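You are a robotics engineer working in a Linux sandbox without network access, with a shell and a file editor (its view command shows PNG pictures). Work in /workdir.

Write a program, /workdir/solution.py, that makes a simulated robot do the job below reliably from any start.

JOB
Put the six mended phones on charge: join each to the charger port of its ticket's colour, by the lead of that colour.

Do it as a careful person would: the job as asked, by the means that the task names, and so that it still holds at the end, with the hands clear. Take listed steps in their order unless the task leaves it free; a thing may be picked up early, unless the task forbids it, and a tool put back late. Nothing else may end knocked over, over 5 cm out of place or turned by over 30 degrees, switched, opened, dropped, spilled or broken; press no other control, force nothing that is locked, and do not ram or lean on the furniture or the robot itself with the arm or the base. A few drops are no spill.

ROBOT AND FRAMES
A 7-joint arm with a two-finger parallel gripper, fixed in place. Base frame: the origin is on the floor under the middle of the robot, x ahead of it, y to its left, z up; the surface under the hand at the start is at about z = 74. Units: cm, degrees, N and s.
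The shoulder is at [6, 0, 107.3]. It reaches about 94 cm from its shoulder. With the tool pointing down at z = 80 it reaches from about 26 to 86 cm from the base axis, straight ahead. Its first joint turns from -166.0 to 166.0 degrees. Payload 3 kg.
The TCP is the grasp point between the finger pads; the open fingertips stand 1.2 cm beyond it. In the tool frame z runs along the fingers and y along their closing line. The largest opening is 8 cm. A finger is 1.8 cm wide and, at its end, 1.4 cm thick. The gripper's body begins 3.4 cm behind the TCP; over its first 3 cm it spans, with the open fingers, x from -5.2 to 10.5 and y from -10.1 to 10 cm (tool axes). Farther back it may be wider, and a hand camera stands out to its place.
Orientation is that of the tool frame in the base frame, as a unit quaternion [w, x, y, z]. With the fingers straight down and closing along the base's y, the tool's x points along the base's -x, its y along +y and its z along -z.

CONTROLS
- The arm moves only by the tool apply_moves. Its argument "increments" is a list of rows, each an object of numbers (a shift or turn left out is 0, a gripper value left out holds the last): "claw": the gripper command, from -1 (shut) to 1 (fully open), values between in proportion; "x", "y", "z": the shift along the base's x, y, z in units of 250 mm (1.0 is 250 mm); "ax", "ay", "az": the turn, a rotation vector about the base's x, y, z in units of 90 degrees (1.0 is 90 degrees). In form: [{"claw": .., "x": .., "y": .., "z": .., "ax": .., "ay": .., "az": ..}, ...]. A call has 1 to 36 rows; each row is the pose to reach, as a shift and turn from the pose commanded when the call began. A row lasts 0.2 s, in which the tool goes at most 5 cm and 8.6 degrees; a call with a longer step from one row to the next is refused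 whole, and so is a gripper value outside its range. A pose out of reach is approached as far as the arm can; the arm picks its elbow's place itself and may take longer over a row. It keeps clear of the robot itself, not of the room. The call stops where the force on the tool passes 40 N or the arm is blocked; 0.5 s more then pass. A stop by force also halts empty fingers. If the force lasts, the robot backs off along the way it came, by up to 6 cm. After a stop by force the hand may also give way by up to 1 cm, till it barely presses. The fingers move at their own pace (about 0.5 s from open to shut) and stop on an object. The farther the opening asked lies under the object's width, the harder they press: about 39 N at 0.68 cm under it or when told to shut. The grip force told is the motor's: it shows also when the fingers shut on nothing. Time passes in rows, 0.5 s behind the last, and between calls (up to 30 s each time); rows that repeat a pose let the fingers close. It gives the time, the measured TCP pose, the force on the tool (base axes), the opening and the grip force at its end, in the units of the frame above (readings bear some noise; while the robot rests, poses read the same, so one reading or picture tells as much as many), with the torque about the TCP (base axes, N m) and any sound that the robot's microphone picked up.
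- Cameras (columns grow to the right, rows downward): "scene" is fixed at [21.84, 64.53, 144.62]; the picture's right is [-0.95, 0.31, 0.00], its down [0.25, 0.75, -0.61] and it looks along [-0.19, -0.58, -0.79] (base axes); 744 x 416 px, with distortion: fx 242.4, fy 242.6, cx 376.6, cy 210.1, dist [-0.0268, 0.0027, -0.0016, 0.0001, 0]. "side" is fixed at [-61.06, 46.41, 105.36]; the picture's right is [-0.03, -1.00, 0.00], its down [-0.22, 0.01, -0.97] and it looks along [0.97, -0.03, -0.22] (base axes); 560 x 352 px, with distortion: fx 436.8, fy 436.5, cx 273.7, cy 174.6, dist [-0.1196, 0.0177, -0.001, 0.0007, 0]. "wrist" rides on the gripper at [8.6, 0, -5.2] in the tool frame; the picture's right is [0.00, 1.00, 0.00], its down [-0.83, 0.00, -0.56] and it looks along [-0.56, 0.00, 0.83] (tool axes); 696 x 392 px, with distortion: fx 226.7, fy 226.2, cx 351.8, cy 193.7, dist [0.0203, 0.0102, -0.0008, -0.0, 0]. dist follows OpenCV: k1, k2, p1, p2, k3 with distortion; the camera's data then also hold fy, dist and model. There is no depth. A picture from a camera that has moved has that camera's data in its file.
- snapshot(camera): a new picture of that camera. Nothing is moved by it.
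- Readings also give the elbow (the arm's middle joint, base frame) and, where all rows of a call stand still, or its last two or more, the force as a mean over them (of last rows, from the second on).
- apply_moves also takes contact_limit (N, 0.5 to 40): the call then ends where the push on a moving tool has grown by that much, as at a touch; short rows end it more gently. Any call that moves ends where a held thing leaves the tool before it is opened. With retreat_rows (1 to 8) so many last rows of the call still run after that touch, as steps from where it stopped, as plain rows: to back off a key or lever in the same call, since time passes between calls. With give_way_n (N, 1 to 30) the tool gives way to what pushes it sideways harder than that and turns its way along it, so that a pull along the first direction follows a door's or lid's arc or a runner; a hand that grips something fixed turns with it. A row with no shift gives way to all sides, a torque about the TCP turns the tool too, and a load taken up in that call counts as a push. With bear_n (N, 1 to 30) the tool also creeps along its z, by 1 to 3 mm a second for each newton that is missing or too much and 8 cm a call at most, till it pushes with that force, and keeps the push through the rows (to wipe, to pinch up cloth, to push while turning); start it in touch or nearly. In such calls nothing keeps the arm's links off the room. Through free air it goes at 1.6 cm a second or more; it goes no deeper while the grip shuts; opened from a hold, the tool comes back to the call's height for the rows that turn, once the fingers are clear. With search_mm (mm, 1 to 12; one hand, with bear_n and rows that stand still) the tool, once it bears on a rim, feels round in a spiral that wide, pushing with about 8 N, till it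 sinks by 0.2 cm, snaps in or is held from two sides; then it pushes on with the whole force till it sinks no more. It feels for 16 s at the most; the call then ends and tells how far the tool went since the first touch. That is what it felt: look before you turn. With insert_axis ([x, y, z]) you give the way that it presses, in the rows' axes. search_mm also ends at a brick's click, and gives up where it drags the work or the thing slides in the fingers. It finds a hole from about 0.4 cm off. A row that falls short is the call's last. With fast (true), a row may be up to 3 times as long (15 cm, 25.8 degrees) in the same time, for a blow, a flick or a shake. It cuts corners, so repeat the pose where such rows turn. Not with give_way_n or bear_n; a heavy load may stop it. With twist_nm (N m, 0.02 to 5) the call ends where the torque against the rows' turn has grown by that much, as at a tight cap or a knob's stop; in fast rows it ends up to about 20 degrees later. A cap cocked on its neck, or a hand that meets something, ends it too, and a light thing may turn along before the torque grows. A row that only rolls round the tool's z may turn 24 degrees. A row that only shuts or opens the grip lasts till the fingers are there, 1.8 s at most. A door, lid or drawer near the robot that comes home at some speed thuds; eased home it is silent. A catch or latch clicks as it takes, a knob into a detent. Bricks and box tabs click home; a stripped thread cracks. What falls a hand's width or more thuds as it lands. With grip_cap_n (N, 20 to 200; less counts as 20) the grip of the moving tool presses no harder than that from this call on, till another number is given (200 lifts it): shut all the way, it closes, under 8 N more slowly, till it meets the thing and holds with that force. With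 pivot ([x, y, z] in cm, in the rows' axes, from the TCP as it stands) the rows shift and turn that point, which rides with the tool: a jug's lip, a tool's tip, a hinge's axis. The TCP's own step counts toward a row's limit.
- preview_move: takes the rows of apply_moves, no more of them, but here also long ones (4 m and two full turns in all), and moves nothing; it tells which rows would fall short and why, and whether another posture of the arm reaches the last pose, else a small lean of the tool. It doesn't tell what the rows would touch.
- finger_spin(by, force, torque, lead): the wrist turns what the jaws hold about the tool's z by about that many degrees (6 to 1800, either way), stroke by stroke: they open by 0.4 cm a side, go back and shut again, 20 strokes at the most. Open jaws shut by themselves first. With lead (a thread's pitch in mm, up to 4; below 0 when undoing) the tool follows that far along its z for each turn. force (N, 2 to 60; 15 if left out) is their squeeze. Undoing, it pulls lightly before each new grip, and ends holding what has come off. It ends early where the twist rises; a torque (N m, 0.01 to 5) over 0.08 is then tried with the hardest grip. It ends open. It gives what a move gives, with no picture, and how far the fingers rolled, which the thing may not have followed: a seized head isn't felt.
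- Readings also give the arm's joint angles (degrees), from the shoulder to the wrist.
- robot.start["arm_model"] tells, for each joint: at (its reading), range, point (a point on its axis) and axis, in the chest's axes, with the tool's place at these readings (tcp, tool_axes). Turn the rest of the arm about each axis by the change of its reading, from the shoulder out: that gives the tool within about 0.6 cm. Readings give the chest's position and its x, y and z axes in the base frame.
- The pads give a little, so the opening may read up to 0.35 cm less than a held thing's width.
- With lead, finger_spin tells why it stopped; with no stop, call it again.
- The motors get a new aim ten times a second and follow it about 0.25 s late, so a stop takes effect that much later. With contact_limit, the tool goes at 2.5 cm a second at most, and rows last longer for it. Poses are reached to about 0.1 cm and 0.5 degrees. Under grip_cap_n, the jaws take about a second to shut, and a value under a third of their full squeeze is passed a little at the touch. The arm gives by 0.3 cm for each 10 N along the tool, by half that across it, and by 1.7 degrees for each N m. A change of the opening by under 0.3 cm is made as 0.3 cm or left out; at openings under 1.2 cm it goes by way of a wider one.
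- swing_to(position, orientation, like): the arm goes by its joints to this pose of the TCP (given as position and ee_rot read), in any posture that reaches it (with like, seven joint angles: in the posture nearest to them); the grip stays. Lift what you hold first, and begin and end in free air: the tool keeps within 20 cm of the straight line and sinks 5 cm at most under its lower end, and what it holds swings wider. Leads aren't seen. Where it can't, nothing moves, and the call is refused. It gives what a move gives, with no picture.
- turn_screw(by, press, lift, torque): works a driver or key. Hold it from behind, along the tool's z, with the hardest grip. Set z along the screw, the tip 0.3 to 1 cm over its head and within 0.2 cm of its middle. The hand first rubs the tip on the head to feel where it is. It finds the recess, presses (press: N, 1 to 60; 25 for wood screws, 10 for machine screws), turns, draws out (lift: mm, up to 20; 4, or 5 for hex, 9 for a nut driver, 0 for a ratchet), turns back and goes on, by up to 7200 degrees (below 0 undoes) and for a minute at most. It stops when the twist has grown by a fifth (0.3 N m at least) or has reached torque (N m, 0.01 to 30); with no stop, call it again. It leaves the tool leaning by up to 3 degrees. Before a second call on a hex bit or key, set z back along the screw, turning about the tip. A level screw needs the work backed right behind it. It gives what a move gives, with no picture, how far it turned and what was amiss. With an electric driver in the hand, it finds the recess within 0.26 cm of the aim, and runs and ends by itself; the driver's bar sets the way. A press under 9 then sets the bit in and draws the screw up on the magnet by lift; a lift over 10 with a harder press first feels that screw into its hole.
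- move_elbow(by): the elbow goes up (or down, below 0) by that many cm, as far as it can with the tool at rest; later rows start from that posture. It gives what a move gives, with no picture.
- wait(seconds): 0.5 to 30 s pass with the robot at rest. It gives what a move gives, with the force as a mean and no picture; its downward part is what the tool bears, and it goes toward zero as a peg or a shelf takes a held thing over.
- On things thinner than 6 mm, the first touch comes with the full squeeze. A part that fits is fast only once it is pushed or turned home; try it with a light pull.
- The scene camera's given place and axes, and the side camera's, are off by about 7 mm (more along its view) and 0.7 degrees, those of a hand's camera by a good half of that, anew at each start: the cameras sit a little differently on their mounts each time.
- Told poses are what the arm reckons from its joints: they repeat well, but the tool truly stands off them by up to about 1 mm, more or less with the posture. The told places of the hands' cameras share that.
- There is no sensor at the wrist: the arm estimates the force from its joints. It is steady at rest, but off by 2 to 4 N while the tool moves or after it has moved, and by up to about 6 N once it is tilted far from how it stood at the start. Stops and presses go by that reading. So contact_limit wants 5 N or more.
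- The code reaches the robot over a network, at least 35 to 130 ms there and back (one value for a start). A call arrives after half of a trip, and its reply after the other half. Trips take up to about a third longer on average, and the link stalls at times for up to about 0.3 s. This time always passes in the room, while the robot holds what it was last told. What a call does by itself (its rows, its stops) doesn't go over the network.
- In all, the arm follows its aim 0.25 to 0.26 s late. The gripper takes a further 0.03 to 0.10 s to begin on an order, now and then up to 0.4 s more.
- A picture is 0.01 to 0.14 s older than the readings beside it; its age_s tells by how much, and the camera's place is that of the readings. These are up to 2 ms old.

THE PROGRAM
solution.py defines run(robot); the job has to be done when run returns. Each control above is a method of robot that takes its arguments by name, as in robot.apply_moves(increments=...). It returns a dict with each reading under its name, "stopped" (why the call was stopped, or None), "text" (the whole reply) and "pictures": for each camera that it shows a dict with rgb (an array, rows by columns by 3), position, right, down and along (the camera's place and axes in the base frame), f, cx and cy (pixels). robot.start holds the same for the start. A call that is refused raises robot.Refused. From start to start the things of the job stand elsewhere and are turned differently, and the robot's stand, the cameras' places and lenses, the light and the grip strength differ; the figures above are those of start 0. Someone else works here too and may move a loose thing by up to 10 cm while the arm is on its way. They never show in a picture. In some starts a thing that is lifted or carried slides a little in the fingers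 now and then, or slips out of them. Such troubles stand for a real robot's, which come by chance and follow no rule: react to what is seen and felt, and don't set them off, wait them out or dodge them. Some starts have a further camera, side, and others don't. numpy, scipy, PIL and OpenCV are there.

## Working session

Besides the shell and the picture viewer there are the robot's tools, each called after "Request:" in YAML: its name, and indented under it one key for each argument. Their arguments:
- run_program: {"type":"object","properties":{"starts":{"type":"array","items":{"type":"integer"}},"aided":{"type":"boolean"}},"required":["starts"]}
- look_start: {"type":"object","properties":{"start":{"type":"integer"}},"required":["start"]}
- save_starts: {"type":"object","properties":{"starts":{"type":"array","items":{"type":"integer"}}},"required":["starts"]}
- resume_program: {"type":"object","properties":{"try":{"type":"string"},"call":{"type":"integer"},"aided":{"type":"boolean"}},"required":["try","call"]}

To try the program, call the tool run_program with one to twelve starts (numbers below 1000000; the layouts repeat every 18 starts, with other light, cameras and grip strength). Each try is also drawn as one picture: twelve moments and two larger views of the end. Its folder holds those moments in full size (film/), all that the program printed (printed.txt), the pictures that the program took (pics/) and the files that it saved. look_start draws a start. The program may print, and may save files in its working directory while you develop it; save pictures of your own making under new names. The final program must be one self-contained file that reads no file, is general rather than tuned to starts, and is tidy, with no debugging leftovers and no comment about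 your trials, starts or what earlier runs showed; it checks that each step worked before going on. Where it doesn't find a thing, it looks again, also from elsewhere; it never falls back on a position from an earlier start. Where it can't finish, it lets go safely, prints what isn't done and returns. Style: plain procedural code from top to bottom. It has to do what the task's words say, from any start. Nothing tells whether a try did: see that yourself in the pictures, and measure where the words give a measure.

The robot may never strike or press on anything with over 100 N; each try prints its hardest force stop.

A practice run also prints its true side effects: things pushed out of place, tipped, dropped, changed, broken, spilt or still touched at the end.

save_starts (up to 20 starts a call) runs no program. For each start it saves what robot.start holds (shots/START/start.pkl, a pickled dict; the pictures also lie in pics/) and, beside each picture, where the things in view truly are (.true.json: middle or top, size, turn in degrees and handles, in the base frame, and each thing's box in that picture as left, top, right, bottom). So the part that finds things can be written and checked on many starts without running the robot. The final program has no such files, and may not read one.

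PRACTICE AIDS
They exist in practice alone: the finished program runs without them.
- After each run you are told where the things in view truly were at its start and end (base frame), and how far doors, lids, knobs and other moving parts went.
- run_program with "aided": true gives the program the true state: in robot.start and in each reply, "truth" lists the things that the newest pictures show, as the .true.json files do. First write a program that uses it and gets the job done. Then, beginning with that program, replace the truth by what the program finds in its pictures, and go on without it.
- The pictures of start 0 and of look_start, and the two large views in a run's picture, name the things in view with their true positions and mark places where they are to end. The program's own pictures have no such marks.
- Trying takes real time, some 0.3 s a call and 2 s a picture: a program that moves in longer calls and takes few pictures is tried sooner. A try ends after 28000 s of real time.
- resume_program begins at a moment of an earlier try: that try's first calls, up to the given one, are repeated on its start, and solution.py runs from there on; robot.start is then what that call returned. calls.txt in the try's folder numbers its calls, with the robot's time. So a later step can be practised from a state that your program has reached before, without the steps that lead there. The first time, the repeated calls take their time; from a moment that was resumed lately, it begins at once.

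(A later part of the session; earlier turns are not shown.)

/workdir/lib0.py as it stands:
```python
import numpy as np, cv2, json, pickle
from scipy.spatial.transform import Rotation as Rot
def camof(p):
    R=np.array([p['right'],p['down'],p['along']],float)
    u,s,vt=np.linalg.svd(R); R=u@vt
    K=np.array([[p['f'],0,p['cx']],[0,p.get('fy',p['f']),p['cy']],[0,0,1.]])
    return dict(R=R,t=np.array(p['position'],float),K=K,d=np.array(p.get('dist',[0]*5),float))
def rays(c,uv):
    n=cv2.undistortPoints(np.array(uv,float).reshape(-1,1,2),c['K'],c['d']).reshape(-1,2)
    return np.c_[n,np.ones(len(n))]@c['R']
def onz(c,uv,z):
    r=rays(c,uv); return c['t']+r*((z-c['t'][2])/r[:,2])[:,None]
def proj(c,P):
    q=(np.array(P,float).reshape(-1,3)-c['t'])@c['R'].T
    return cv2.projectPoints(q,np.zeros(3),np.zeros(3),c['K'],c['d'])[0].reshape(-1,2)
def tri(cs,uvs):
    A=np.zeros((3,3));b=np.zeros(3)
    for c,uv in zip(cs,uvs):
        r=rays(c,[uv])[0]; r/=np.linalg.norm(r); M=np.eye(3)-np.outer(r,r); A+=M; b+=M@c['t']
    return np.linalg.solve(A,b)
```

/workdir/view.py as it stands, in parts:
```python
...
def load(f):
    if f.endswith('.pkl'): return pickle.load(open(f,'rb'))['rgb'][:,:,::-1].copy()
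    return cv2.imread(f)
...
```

View /workdir/v/a.png

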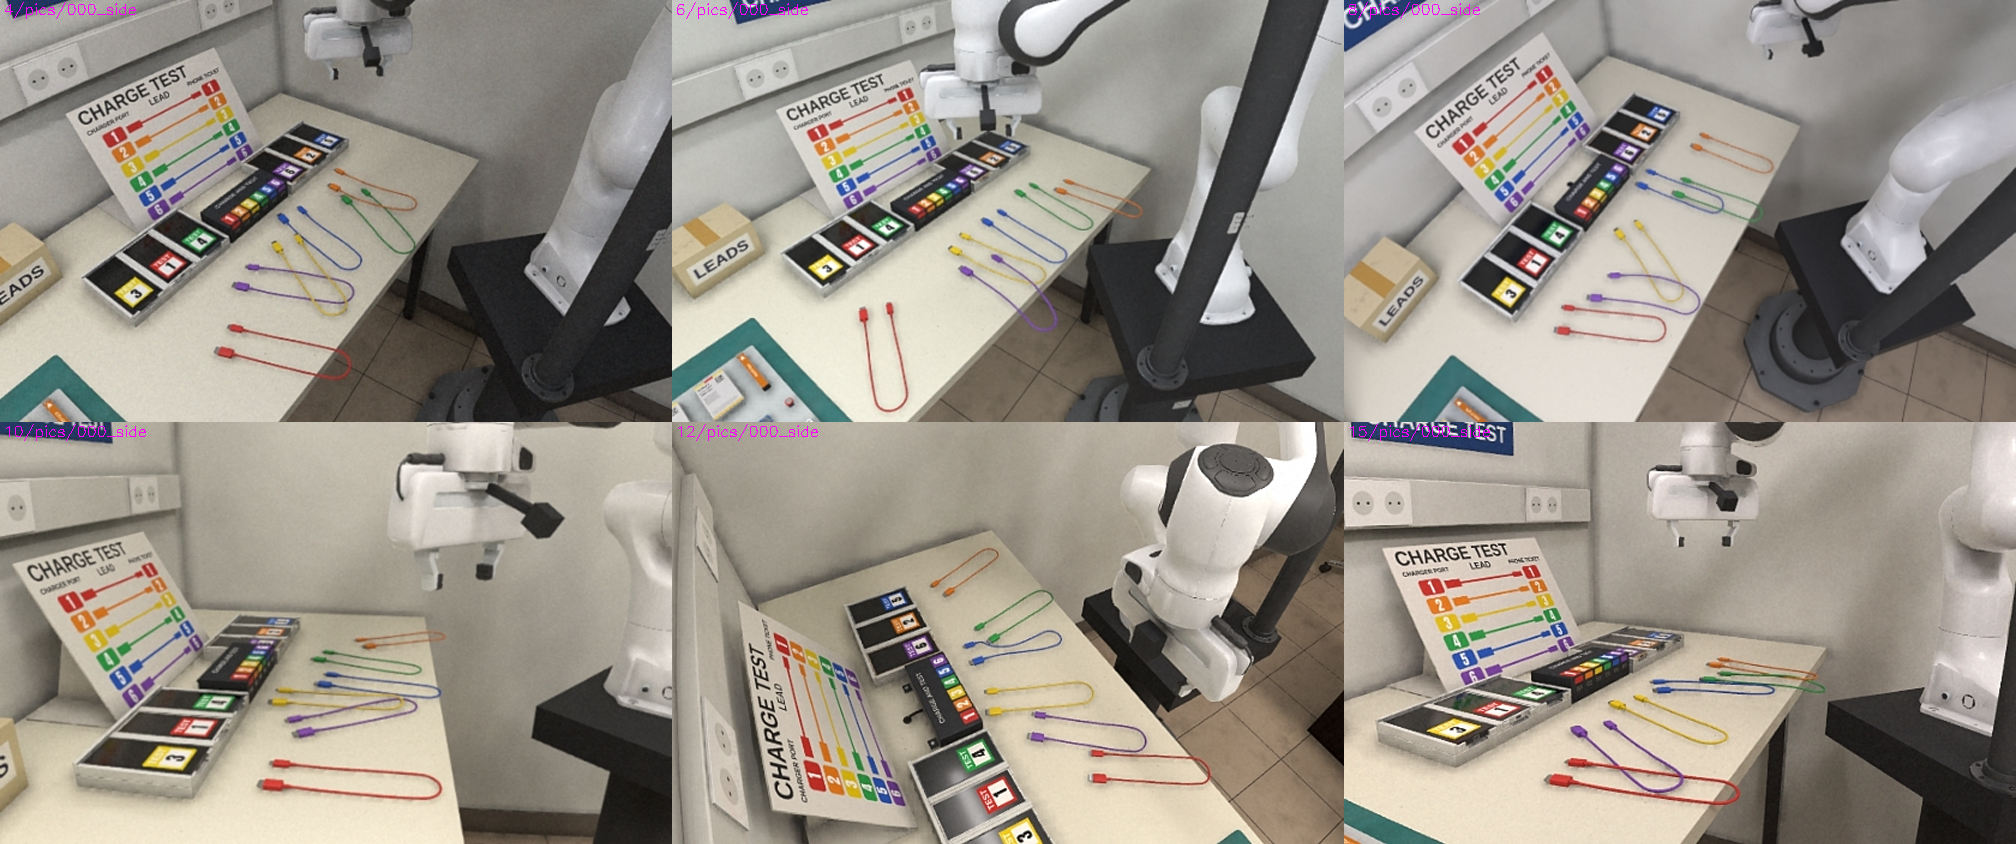

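```bash
cd /workdir; cat > c1.py <<'E'
from lib0 import *
import glob
np.set_printoptions(linewidth=200,precision=2,suppress=True)
H=[]
for s in range(18):
    d=pickle.load(open(f'shots/{s}/start.pkl','rb')); p=d['pictures']['wrist']; c=camof(p); im=p['rgb'].astype(np.float32)
    px=im.reshape(-1,3); v=px.mean(1); sat=1-px.min(1)/np.maximum(px.max(1),1)
    m=(sat<.35); m&=v>np.percentile(v[m],70); bg=np.median(px[m],0)
    hsv=cv2.cvtColor(cv2.GaussianBlur(im,(0,0),.6)/bg,cv2.COLOR_RGB2HSV)
    k=(hsv[...,1]>.42)&(hsv[...,2]>.3); k=cv2.erode(k.astype(np.uint8),np.ones((3,3)))>0
    h=hsv[k]; out=[]
    for n,a,b in [('r',-20,10),('o',10,38),('y',38,75),('g',90,170),('b',190,245),('p',245,310)]:
        hh=(h[:,0]+30)%360-30; q=(hh>a)&(hh<b)
        if q.sum()>20: out.append(f"{n}:{np.percentile(hh[q],5):.0f}..{np.percentile(hh[q],95):.0f},{np.median(h[q,1]):.2f},{np.median(h[q,2]):.2f}")
    print(s,bg,' '.join(out))
E
python3 c1.py
```

```text
0 [225. 216. 196.] r:-2..2,0.67,0.84 o:24..28,0.70,0.78 y:50..54,0.77,0.92 g:135..141,0.63,0.60 b:223..227,0.69,0.72 p:264..277,0.56,0.74
1 [197. 193. 181.] r:-1..2,0.67,0.91 o:26..29,0.72,1.01 y:50..52,0.73,1.05 g:136..139,0.62,0.76 b:223..225,0.71,0.94 p:266..268,0.57,0.80
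2 [171. 162. 143.] r:-1..2,0.68,0.87 o:24..27,0.75,0.99 y:50..53,0.78,1.00 g:135..139,0.64,0.69 b:224..226,0.71,0.86 p:264..267,0.54,0.77
3 [218. 206. 185.] r:-1..1,0.67,0.84 o:23..28,0.72,0.92 y:49..53,0.74,0.90 g:136..139,0.61,0.61 b:224..228,0.71,0.79 p:263..268,0.57,0.71
4 [234. 225. 214.] r:-1..1,0.66,0.87 o:24..33,0.71,0.98 y:50..59,0.72,1.00 g:136..139,0.63,0.77 b:223..225,0.71,0.95 p:265..268,0.57,0.83
5 [199. 191. 176.] r:-0..2,0.68,0.90 o:26..28,0.74,1.01 y:50..52,0.75,1.06 g:136..138,0.63,0.76 b:223..226,0.72,0.94 p:266..268,0.57,0.80
6 [206. 205. 191.] r:-1..2,0.65,0.88 o:25..28,0.73,0.99 y:50..54,0.76,1.01 g:136..140,0.63,0.70 b:223..225,0.71,0.86 p:263..267,0.55,0.77
7 [225. 215. 194.] r:-1..3,0.65,0.78 o:25..27,0.73,0.95 y:51..53,0.76,0.94 g:137..138,0.62,0.68 b:224..225,0.71,0.83 p:264..268,0.56,0.73
8 [158. 160. 155.] o:25..28,0.73,1.02 y:50..51,0.76,1.00 g:137..140,0.62,0.71 b:223..225,0.72,0.87 p:263..268,0.57,0.75
9 [223. 209. 190.] r:-0..2,0.65,0.93 o:26..28,0.74,1.05 y:50..52,0.77,1.04 g:136..139,0.64,0.74 b:223..225,0.73,0.91 p:265..267,0.58,0.77
10 [221. 219. 204.] r:-2..3,0.64,0.71 o:25..37,0.63,0.83 y:49..54,0.72,0.89 g:134..139,0.63,0.64 b:217..227,0.68,0.74 p:263..269,0.55,0.69
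11 [199. 194. 175.] r:-1..2,0.68,0.86 o:25..28,0.73,1.02 y:50..52,0.75,1.03 g:136..139,0.61,0.74 b:223..225,0.71,0.91 p:265..269,0.55,0.77
12 [220. 207. 184.] r:-1..1,0.66,0.83 o:17..37,0.61,0.94 y:49..53,0.72,0.92 g:135..150,0.62,0.53 b:224..226,0.70,0.71 p:263..268,0.56,0.63
13 [182. 180. 174.] r:-1..1,0.66,0.91 o:24..27,0.74,1.04 y:49..51,0.76,1.03 g:136..139,0.63,0.71 b:223..225,0.72,0.88 p:264..267,0.57,0.73
14 [241. 234. 211.] r:-1..2,0.65,0.87 o:25..28,0.73,0.98 y:51..59,0.73,0.99 g:134..140,0.62,0.71 b:223..225,0.69,0.87 p:264..268,0.54,0.76
15 [199. 178. 157.] r:-2..2,0.68,0.85 o:23..28,0.72,0.99 y:48..52,0.75,1.03 g:134..138,0.60,0.74 b:224..226,0.69,0.93 p:265..269,0.56,0.81
16 [162. 156. 146.] r:-1..2,0.67,0.90 o:25..28,0.75,1.02 y:50..52,0.77,1.01 g:134..139,0.64,0.72 b:223..226,0.70,0.88 p:265..269,0.58,0.82
17 [205. 201. 186.] r:-1..2,0.65,0.93 o:26..29,0.74,1.02 y:51..54,0.77,1.03 g:137..140,0.63,0.72 b:223..225,0.73,0.89 p:264..267,0.55,0.80
```

```bash
cd /workdir; mkdir -p src; cat > src/p1.py <<'E'
"""Join six phones to a six-port charger, each by the lead of its ticket's colour.

Lengths are in cm and angles in degrees.  The work frame has its origin on the bench under the
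middle of the charger's front; x points into the sockets, y to the left and z up.  The hand frame
has its origin between the fingertips; x points away from the wrist camera and z up the fingers.
A plug's frame has its origin in the middle of its coloured body, and x points to its metal tip.
"""
import itertools

import cv2
import numpy as np
from scipy.spatial.transform import Rotation

COLOURS = ["red", "orange", "yellow", "green", "blue", "purple"]
HUES = np.radians([0.0, 26.5, 51.0, 137.0, 224.5, 266.0])
DARK = len(COLOURS)
BENCH_Z = 74.0

TCP_IN_HAND = np.array([[-1.0, 0, 0, 0], [0, 1, 0, 0], [0, 0, -1, 1.2], [0, 0, 0, 1]])
PAD_BACK, PAD_THICK = -0.88, 0.92

PORT_PITCH = 3.1
TOP_LABEL = dict(x=1.85, z=5.0, length=3.1, width=2.7)
FRONT_LABEL = dict(z=4.05, height=1.08, width=2.4)
TICKET = dict(x=4.34, z=3.1, length=5.7, width=5.05)

state = {}


# ---------------------------------------------------------------- geometry

def pose(position=(0, 0, 0), yaw=0.0, pitch=0.0, roll=0.0):
    """Pose matrix; a positive pitch lowers the frame's x axis."""
    matrix = np.eye(4)
    matrix[:3, :3] = Rotation.from_euler("ZYX", [yaw, pitch, roll], degrees=True).as_matrix()
    matrix[:3, 3] = position
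    return matrix


def angles(matrix):
    return Rotation.from_matrix(matrix[:3, :3]).as_euler("ZYX", degrees=True)


def apply(matrix, points):
    return np.asarray(points, float) @ matrix[:3, :3].T + matrix[:3, 3]


def wrap(angle):
    return (angle + 180.0) % 360.0 - 180.0


def rectangle(centre, side_a, side_b):
    centre, a, b = np.array(centre, float), np.array(side_a) / 2, np.array(side_b) / 2
    return np.array([centre - a - b, centre + a - b, centre + a + b, centre - a + b])


# ---------------------------------------------------------------- arm

def hand_in_base(reading):
    w, x, y, z = reading["ee_rot"]
    tcp = np.eye(4)
    tcp[:3, :3] = Rotation.from_quat([x, y, z, w]).as_matrix()
    tcp[:3, 3] = reading["position"]
    return tcp @ np.linalg.inv(TCP_IN_HAND)


def hand():
    """The measured pose of the hand in the work frame."""
    return np.linalg.inv(state["frame"]) @ hand_in_base(state["reading"])


def force():
    """The force on the hand in the work frame."""
    reading = state["reading"]
    return np.array(reading.get("mean force", reading["contact_force"])) @ state["frame"][:3, :3]


def wrist_turn(matrix):
    """The hand's yaw from the direction that points away from the robot, as the wrist counts it."""
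    in_base = state["frame"] @ matrix
    bearing = np.degrees(np.arctan2(in_base[1, 3], in_base[0, 3] - 6.0))
    return wrap(angles(in_base)[0] - bearing - 50.0) + 50.0


def send(path, opening=None, **options):
    """Drive the hand through the poses of path, one row each; tell whether it got through."""
    for first in range(0, len(path), 36):
        start = state["frame"] @ (hand() if first == 0 else path[first - 1]) @ TCP_IN_HAND
        rows = []
        for matrix in path[first:first + 36]:
            tcp = state["frame"] @ matrix @ TCP_IN_HAND
            shift = (tcp[:3, 3] - start[:3, 3]) / 25.0
            turn = Rotation.from_matrix(tcp[:3, :3] @ start[:3, :3].T).as_rotvec(degrees=True) / 90.0
            row = dict(zip(["x", "y", "z", "ax", "ay", "az"], map(float, [*shift, *turn])))
            if opening is not None:
                row["claw"] = float(np.clip(opening / 4.0 - 1.0, -1.0, 1.0))
            rows.append(row)
        state["reading"] = state["robot"].apply_moves(increments=rows, **options)
        if state["reading"]["stopped"]:
            return False
    return True


def line(start, goal, step, turn_step=4.8):
    """Poses from start to goal, turning the way that the wrist allows."""
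    first, last = angles(start), angles(goal)
    turn = wrap(last - first)
    turn[0] += 360.0 * round((wrist_turn(goal) - wrist_turn(start) - turn[0]) / 360.0)
    shift = goal[:3, 3] - start[:3, 3]
    count = int(max(1, np.ceil(np.linalg.norm(shift) / step), np.ceil(np.abs(turn).sum() / turn_step)))
    return [pose(start[:3, 3] + shift * i / count, *(first + turn * i / count)) for i in range(1, count + 1)]


def move(*goals, step=4.0, opening=None, rest=1, **options):
    """Go to each of the goals in turn, by straight lines."""
    path = [hand()]
    for goal in goals:
        path += line(path[-1], goal, step)
    return send(path[1:] + path[-1:] * rest, opening, **options)


# ---------------------------------------------------------------- pictures

def told_camera(picture):
    u, _, vt = np.linalg.svd(np.array([picture["right"], picture["down"], picture["along"]], float).T)
    matrix = np.eye(4)
    matrix[:3, :3] = u @ vt
    matrix[:3, 3] = picture["position"]
    return matrix


def digest(picture):
    """White-balance a picture on the bench, and split it into the six colours and darkness."""
    rgb = picture["rgb"].astype(np.float32)
    upper = rgb[:240:3, ::3].reshape(-1, 3)
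    plain = upper[upper.min(1) > 0.62 * upper.max(1)]
    plain = plain[plain.sum(1) >= np.median(plain.sum(1))] if len(plain) else upper
    rgb = cv2.GaussianBlur(rgb / np.maximum(np.median(plain, 0), 1.0), (0, 0), 0.5)
    high, chroma = rgb.max(2), rgb.max(2) - rgb.min(2)
    hue = np.radians(cv2.cvtColor(rgb, cv2.COLOR_RGB2HSV)[..., 0])
    off = np.abs((hue - HUES[:, None, None] + np.pi) % (2 * np.pi) - np.pi).astype(np.float32)
    maps = chroma * np.clip(1.3 - off / 0.33, 0.0, 1.0)
    coloured = (chroma > 0.3 * high) & (chroma > 0.1) & (off.min(0) < 0.33)
    lens = np.array([[picture["f"], 0, picture["cx"]], [0, picture.get("fy", picture["f"]), picture["cy"]], [0, 0, 1]])
    return dict(maps=list(maps) + [1.0 - np.clip(rgb.mean(2) / 0.75, 0.0, 1.0)], grey=rgb.mean(2),
                label=np.where(coloured, off.argmin(0), -1).astype(np.int8), lens=lens,
                dist=np.array(picture.get("dist", np.zeros(5)), float))


def look():
    """A wrist picture, with the pose and the opening that the hand had for it."""
    picture = state["robot"].snapshot(camera="wrist")["pictures"]["wrist"]
    view = digest(picture)
    view["hand_in_base"] = told_camera(picture) @ np.linalg.inv(state["told_mount"])
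    view["opening"] = state["reading"]["grip_width"]
    return view


def hand_of(view):
    return np.linalg.inv(state["frame"]) @ view["hand_in_base"]


def camera_of(view):
    return hand_of(view) @ state["mount"]


def project(view, points, camera=None):
    """Pixels of points; those far outside the field of view are put well off the picture."""
    camera = camera_of(view) if camera is None else camera
    local = (np.asarray(points, float) - camera[:3, 3]) @ camera[:3, :3]
    depth = np.maximum(local[..., 2], 1e-3)
    x, y = np.clip(local[..., 0] / depth, -3, 3), np.clip(local[..., 1] / depth, -3, 3)
    k1, k2, p1, p2, k3 = view["dist"]
    r2 = x * x + y * y
    gain = 1 + r2 * (k1 + r2 * (k2 + r2 * k3))
    u = x * gain + 2 * p1 * x * y + p2 * (r2 + 2 * x * x)
    v = y * gain + 2 * p2 * x * y + p1 * (r2 + 2 * y * y)
    lens = view["lens"]
    return np.stack([lens[0, 0] * u + lens[0, 2], lens[1, 1] * v + lens[1, 2]], -1)


def on_plane(view, pixels, z):
    """The points at height z that these pixels show."""
    camera = camera_of(view)
    flat = cv2.undistortPoints(np.array(pixels, float).reshape(-1, 1, 2), view["lens"], view["dist"]).reshape(-1, 2)
    rays = np.c_[flat, np.ones(len(flat))] @ camera[:3, :3].T
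    return camera[:3, 3] + rays * ((z - camera[2, 3]) / np.minimum(rays[:, 2], -1e-3))[:, None]


def sample(image, pixels, outside=0.0, smooth=True):
    pixels = pixels.astype(np.float32)
    return cv2.remap(image.astype(np.float32, copy=False), pixels[..., 0], pixels[..., 1],
                     cv2.INTER_LINEAR if smooth else cv2.INTER_NEAREST, borderValue=outside)


def grid(xs, ys, z):
    x, y = np.meshgrid(xs, ys, indexing="ij")
    return np.stack([x, y, np.full_like(x, z)], -1)


# ---------------------------------------------------------------- fitting outlines

def outline_marks(view, corners, shapes, reach):
    """Find the edges of convex shapes within reach pixels of their projected corners.

    A shape is (corner indices, map index, whether its outline is closed).  Each mark holds the two
    corners of its side, its place along that side, the edge's pixel and the outward normal.
    """
    height, width = view["label"].shape
    steps = np.arange(-reach - 2.5, reach + 2.51, 0.25)
    marks, tried = [np.zeros((0, 7))], 0
    for indices, channel, closed in shapes:
        points = corners[indices]
        if np.abs(points - [width / 2, height / 2]).max() > width:
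            continue
        order = indices[cv2.convexHull(points.astype(np.float32), returnPoints=False).ravel()] if closed else indices
        spots = []
        for i, j in zip(order, np.roll(order, -1) if closed else order[1:]):
            along = corners[j] - corners[i]
            length = np.linalg.norm(along)
            if length < 5.0:
                continue
            normal = np.array([along[1], -along[0]]) / length
            normal *= np.sign(normal @ (corners[i] - points.mean(0)))
            spots += [[i, j, t, *(corners[i] + t * along), *normal]
                      for t in np.linspace(0.15, 0.85, int(np.clip(length / 3, 2, 12)))]
        spots = np.array(spots).reshape(-1, 7)
        spots = spots[(np.abs(spots[:, 3:5] - [width / 2, height / 2]) < [width / 2 - 8, height / 2 - 8]).all(1)]
        if not len(spots):
            continue
        tried += len(spots)
        profile = sample(view["maps"][channel], spots[:, None, 3:5] + steps[:, None] * spots[:, None, 5:7])
        inner, outer = profile[:, :-20], profile[:, 20:]
        drop = profile[:, 7:-13] - profile[:, 13:-7]
        drop = np.where((outer < 0.45 * inner) & (inner > 0.1), drop, 0.0) / (1 + (steps[10:-10] / (1.5 * reach)) ** 2)
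        best = drop.argmax(1)
        around = np.take_along_axis(profile, best[:, None] + np.arange(3, 18), 1)
        share = (around - around[:, -1:]) / np.maximum(around[:, :1] - around[:, -1:], 1e-3)
        spots[:, 3:5] += (steps[best + 3] + 0.25 * (share.sum(1) - 0.5))[:, None] * spots[:, 5:7]
        marks.append(spots[(drop.max(1) > 0.04) & (best > 0) & (best < drop.shape[1] - 1)])
    return np.vstack(marks), tried


def mark_errors(corners, marks):
    first, second, share = corners[marks[:, 0].astype(int)], corners[marks[:, 1].astype(int)], marks[:, 2:3]
    return ((first + share * (second - first) - marks[:, 3:5]) * marks[:, 5:7]).sum(1)


def fit(model, shapes, views, start, spread, reaches):
    """Adjust the values of model(values, view) -> corner pixels till its shapes lie on the pictures' edges.

    Gives the values and, for each view, the share of the outline that was found where it belongs.
    """
    start, spread = np.array(start, float), np.array(spread, float)
    values = start.copy()
    for reach in reaches:
        found = [outline_marks(view, model(values, view), shapes, reach) for view in views]

        def errors(trial):
            return np.concatenate([mark_errors(model(trial, view), marks) for view, (marks, _) in zip(views, found)])

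        error = errors(values)
        slopes = np.array([errors(values + 0.01 * nudge) - error for nudge in np.diag(spread)]).T / 0.01
        change = np.zeros(len(values))
        for scale in np.array([1.0, 0.6, 0.35, 0.25, 0.25]) * reach:
            weights = 1.0 / (1 + ((error + slopes @ change) / scale) ** 2) ** 2
            change = np.linalg.solve(slopes.T @ (weights[:, None] * slopes) + np.eye(len(values)),
                                     (start - values) / spread - slopes.T @ (weights * error))
        values = values + change * spread
    support = [np.sum(np.abs(mark_errors(model(values, view), marks)) < 1.0) / max(tried, 8)
               for view, (marks, tried) in zip(views, found)]
    return values, np.array(support)


E
cat > src/p2.py <<'E'
# ---------------------------------------------------------------- charger and phones

def port_y(index):
    return (index - 2.5) * PORT_PITCH


def label_corners(index):
    """The corners of a port's two colour labels, the one on top and the one over the socket."""
    top, front = TOP_LABEL, FRONT_LABEL
    return np.vstack([
        rectangle([top["x"], port_y(index), top["z"]], [top["length"], 0, 0], [0, top["width"], 0]),
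        rectangle([0, port_y(index), front["z"]], [0, 0, front["height"]], [0, front["width"], 0])])


def ticket_corners(x, y, yaw):
    """The corners of the ticket of a phone whose socket is at x, y."""
    corners = rectangle([TICKET["x"], 0, TICKET["z"]], [TICKET["length"], 0, 0], [0, TICKET["width"], 0])
    return apply(pose([x, y, 0], yaw), corners)


def pad_corners(opening):
    """The outer edge and the tip edge of each black finger pad, in the hand frame."""
    inner, outer = opening / 2 + 0.15, opening / 2 + PAD_THICK
    return np.array([[PAD_BACK, side * y, z] for side in (1, -1) for y, z in ((outer, 1.5), (outer, 0), (inner, 0))])


def find_charger(view):
    """Look for six labels of different colours in a row on a dark box; give its pose and their colours."""
    blobs = []
    for colour in range(len(COLOURS)):
        mask = cv2.morphologyEx((view["label"] == colour).astype(np.uint8), cv2.MORPH_CLOSE, np.ones((3, 3)))
        _, _, stats, middles = cv2.connectedComponentsWithStats(mask)
        blobs += [(colour, stat[4], *on_plane(view, middle, TOP_LABEL["z"])[0])
                  for stat, middle in zip(stats[1:], middles[1:]) if stat[4] >= 15]
    blobs = np.array(blobs).reshape(-1, 5)
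    robot_place = np.linalg.inv(state["frame"])[:3, 3]
    best, best_size = None, 0.0
    for right, left in itertools.permutations(blobs[:, 2:], 2):
        if not 0.85 < np.linalg.norm(left - right) / (5 * PORT_PITCH) < 1.15:
            continue
        middle = (left + right) / 2
        charger = pose([middle[0], middle[1], 0], np.degrees(np.arctan2(right[0] - left[0], left[1] - right[1])))
        charger = charger @ pose([-TOP_LABEL["x"], 0, 0])
        gaps = np.linalg.norm(np.linspace(right, left, 6)[:, None] - blobs[:, 2:], axis=2)
        row = blobs[gaps.argmin(1)]
        if (middle - robot_place) @ charger[:3, 0] < 0 or gaps.min(1).max() > 1.0 or len(set(row[:, 0])) < 6:
            continue
        lid = apply(charger, grid(np.array([4.2, 4.8]), np.linspace(-8, 8, 17), TOP_LABEL["z"]))
        if np.median(sample(view["grey"], project(view, lid), 1.0)) < 0.5 and row[:, 1].sum() > best_size:
            best, best_size = (charger, row[:, 0].astype(int).tolist()), row[:, 1].sum()
    return best


def find_tickets(views):
    """The rough place along the rack of the ticket of each colour."""
    xs, ys = np.arange(0.0, 9.0, 0.1), np.arange(-45.0, 45.0, 0.1)
    box = (round(TICKET["width"] * 10), round(TICKET["length"] * 10))
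    pixels = [project(view, grid(xs, ys, TICKET["z"])) for view in views]
    tickets = {}
    for colour in range(len(COLOURS)):
        cover = np.max([cv2.blur(sample(view["label"] == colour, at), box, borderType=cv2.BORDER_CONSTANT)
                        for view, at in zip(views, pixels)], 0) * (np.abs(ys) > 4 * PORT_PITCH)
        i, j = np.unravel_index(cover.argmax(), cover.shape)
        if cover[i, j] > 0.22:
            tickets[colour] = [xs[i] - TICKET["x"], ys[j], 0.0]
    return tickets


def calibrate(views, tickets):
    """Fit the camera's mount, the work frame and the phones to the labels, tickets and finger pads."""
    ports, phones = state["ports"], sorted(tickets)
    labels = np.vstack([label_corners(index) for index in range(6)])
    channels = list(np.repeat(ports, 2)) + phones
    shapes = [(np.arange(4) + 4 * i, channel, True) for i, channel in enumerate(channels)]
    shapes += [(np.arange(3) + 4 * len(channels) + 3 * i, DARK, False) for i in range(2)]

    def model(values, view):
        mount = state["mount"] @ pose(values[:3], *values[3:6])
        rack = np.vstack([labels] + [ticket_corners(*phone) for phone in values[10:].reshape(-1, 3)])
        return np.vstack([project(view, apply(pose(values[6:9], values[9]), rack), hand_of(view) @ mount),
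                          project(view, pad_corners(view["opening"]), mount)])

    start = np.concatenate([np.zeros(10)] + [tickets[colour] for colour in phones])
    spread = [0.4] * 3 + [0.6] * 3 + [1.0] * 3 + [2.0] + [0.5, 0.5, 1.0] * len(phones)
    values, support = fit(model, shapes, views, start, spread, [9, 7, 5, 3, 2, 2])
    state["mount"] = state["mount"] @ pose(values[:3], *values[3:6])
    state["frame"] = state["frame"] @ pose(values[6:9], values[9])
    state["phones"] = dict(zip(phones, values[10:].reshape(-1, 3)))
    return support


def search_for_charger():
    """Turn the hand's camera about, from the start's place and then from higher up, till it shows the charger."""
    here = hand()[:3, 3]
    bearing = np.degrees(np.arctan2(here[1], here[0]))
    for height, turn in itertools.product([26.0, 36.0], [-15, -50, 20, 55, -85]):
        place = here * min(1.0, 44.0 / np.hypot(here[0], here[1]))
        move(pose([place[0], place[1], height], bearing + turn), opening=8.0)
        found = find_charger(look())
        if found:
            return found
    return None


def survey_rack():
    """Find the charger and the phones and set the work frame on them."""
    found = search_for_charger()
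    if not found:
        return False
    state["frame"] = state["frame"] @ found[0]
    move(pose([-7, 0, 16], 0, 12))
    views = [look()]
    found = find_charger(views[0]) or (np.eye(4), found[1])
    state["frame"] = state["frame"] @ found[0]
    state["ports"] = found[1]
    for place, yaw, pitch in [([-8, -22, 14], 0, 5), ([-9, -6, 9], 25, 0), ([-9, 6, 9], -25, 0), ([-8, 22, 14], 0, 5)]:
        move(pose(place, yaw, pitch), rest=2)
        views.append(look())
    support = calibrate(views, find_tickets(views))
    print('support', support.round(2))
    state['calviews'] = views
    return True


E
cat > src/dev1.py <<'E'
import pickle,time
def run(robot):
    state.update(robot=robot, reading=robot.start, frame=pose([0, 0, BENCH_Z]))
    state["told_mount"] = np.linalg.inv(hand_in_base(robot.start)) @ told_camera(robot.start["pictures"]["wrist"])
    state["mount"] = state["told_mount"]
    t=time.time()
    print(survey_rack(), time.time()-t)
    d=np.linalg.inv(state['told_mount'])@state['mount']
    print('told',state['told_mount'][:3,3].round(2),'mount',state['mount'][:3,3].round(2),angles(d).round(2))
    print('frame',state['frame'][:3,3].round(2),angles(state['frame']).round(2),state['ports'])
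    print({k:v.round(2).tolist() for k,v in state['phones'].items()})
    for y in (24,0,-24):
        ok=move(pose([-7,y,17],0,20)); look(); print(ok,hand()[:3,3].round(2),state['reading']['joint angles'])
    for y,x,z,yaw in ((-32.2,-4,4,0),(-23.6,-4,4,0),(-15,-4,4,0),(-4,-4,4,0),(0,-3,7,50),(0,-3,7,-50),(4,-4,4,0),(15,-4,4,0),(23.6,-4,4,0),(32.2,-4,4,0)):
        ok=move(pose([x,y,z],yaw),rest=2); look(); print(ok,hand()[:3,3].round(2),state['reading']['joint angles'])
    move(pose([-15,0,10]))
    move(pose([-15,0,10]),opening=2.0,rest=4); look()
    pickle.dump({k:state[k] for k in ('frame','mount','told_mount','ports','phones')},open('state.pkl','wb'))
E
cat src/p1.py src/p2.py src/dev1.py > solution.py; python3 -c "
from solution import *
for s in range(18):
    d=pickle.load(open(f'shots/{s}/start.pkl','rb')); p=d['pictures']['wrist']
    state.update(frame=pose([0,0,74])); state['mount']=np.linalg.inv(hand_in_base(d))@told_camera(p)
    t=time.time(); v=digest(p); v['hand_in_base']=hand_in_base(d); t1=time.time(); f=find_charger(v)
    print(s,state['mount'][:3,3].round(2),state['mount'][:3,2].round(4),f and (f[0][:2,3].round(1),angles(f[0])[0].round(1),f[1]),round(t1-t,2),round(time.time()-t1,2))
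"
```

```text
0 [-8.65 -0.06  6.51] [ 5.605e-01  6.000e-04 -8.281e-01] (array([35.1, 57.1]), np.float64(44.2), [5, 4, 3, 2, 1, 0]) 0.08 0.01
1 [-8.65 -0.06  6.49] [ 0.5612 -0.002  -0.8277] (array([39.3, 53.8]), np.float64(45.6), [5, 4, 3, 2, 1, 0]) 0.07 0.01
2 [-8.6  -0.02  6.51] [ 5.619e-01 -7.000e-04 -8.272e-01] (array([28.9, 57.2]), np.float64(44.5), [5, 4, 3, 2, 1, 0]) 0.06 0.02
3 [-8.61 -0.07  6.53] [ 0.561  -0.0022 -0.8278] None 0.06 0.01
4 [-8.69 -0.02  6.49] [ 0.5631 -0.0018 -0.8264] (array([32. , 60.4]), np.float64(44.5), [5, 4, 3, 2, 1, 0]) 0.06 0.01
5 [-8.73 -0.01  6.51] [ 5.615e-01 -6.000e-04 -8.275e-01] (array([32.3, 54. ]), np.float64(44.9), [5, 4, 3, 2, 1, 0]) 0.06 0.01
6 [-8.71  0.04  6.46] [ 0.5625 -0.0018 -0.8268] (array([31.6, 53.6]), np.float64(44.8), [5, 4, 3, 2, 1, 0]) 0.06 0.02
7 [-8.66  0.05  6.48] [ 0.5632 -0.0015 -0.8263] None 0.06 0.02
8 [-8.68 -0.03  6.49] [ 5.631e-01 -2.000e-04 -8.264e-01] None 0.07 0.01
9 [-8.6  -0.    6.47] [ 5.622e-01 -8.000e-04 -8.270e-01] (array([32.7, 53.4]), np.float64(45.2), [5, 4, 3, 2, 1, 0]) 0.06 0.01
10 [-8.56  0.03  6.52] [ 0.5613 -0.003  -0.8276] None 0.07 0.02
11 [-8.58 -0.03  6.51] [ 0.563  -0.0009 -0.8264] (array([42.7, 57.4]), np.float64(44.4), [5, 4, 3, 2, 1, 0]) 0.06 0.01
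12 [-8.61 -0.01  6.47] [ 0.5636  0.0011 -0.826 ] (array([55.3,  0.5]), np.float64(0.4), [5, 4, 3, 2, 1, 0]) 0.07 0.02
13 [-8.61  0.05  6.49] [ 5.625e-01  3.000e-04 -8.268e-01] (array([39.2, 53.5]), np.float64(45.4), [5, 4, 3, 2, 1, 0]) 0.06 0.02
14 [-8.67  0.05  6.53] [ 5.635e-01 -2.000e-04 -8.261e-01] (array([39.3, 60.6]), np.float64(45.1), [5, 4, 3, 2, 1, 0]) 0.07 0.02
15 [-8.6  0.   6.5] [ 0.5638  0.0012 -0.8259] (array([35.6, 57.3]), np.float64(44.4), [5, 4, 3, 2, 1, 0]) 0.07 0.02
16 [-8.61 -0.04  6.51] [ 0.5635  0.0031 -0.8261] (array([32.6, 61.5]), np.float64(44.3), [5, 4, 3, 2, 1, 0]) 0.07 0.01
17 [-8.65  0.03  6.49] [ 5.634e-01 -1.000e-04 -8.262e-01] (array([42.6, 49.8]), np.float64(44.6), [5, 4, 3, 2, 1, 0]) 0.07 0.03
```

```bash
cd /workdir; python3 - <<'E'
s=open('src/p1.py').read()
s=s.replace('''        start = state["frame"] @ (hand() if first == 0 else path[first - 1]) @ TCP_IN_HAND
''','''        start = state["aim_in_base"] @ TCP_IN_HAND
''')
s=s.replace('''        if state["reading"]["stopped"]:
            return False
    return True
''','''        state["aim_in_base"] = tcp @ np.linalg.inv(TCP_IN_HAND)
        if state["reading"]["stopped"] or np.linalg.norm(hand()[:3, 3] - aim()[:3, 3]) > 2.0:
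            state["aim_in_base"] = hand_in_base(state["reading"])
            return False
    return True
''')
s=s.replace('''def force():''','''def aim():
    """The commanded pose of the hand in the work frame."""
    return np.linalg.inv(state["frame"]) @ state["aim_in_base"]


def force():''')
s=s.replace("path = [hand()]","path = [aim()]")
open('src/p1.py','w').write(s)
s=open('src/dev1.py').read()
s=s.replace("frame=pose([0, 0, BENCH_Z]))","frame=pose([0, 0, BENCH_Z]), aim_in_base=hand_in_base(robot.start))")
s=s.replace("def run(robot):","""LOG=[]
_look=look
def look():
    rb=state['robot']; r=rb.snapshot(camera='wrist'); picture=r['pictures']['wrist']
    view = digest(picture)
    view["hand_in_base"] = told_camera(picture) @ np.linalg.inv(state["told_mount"])
    view["opening"] = state["reading"]["grip_width"]
    LOG.append(dict(picture=picture,reading={k:v for k,v in state['reading'].items() if k!='pictures'},aim=state['aim_in_base']))
    return view
def run(robot):""")
s+="    pickle.dump(LOG,open('log.pkl','wb'))\n"
open('src/dev1.py','w').write(s)
E
cat src/p1.py src/p2.py src/dev1.py > solution.py
```

```text
(no output)
```

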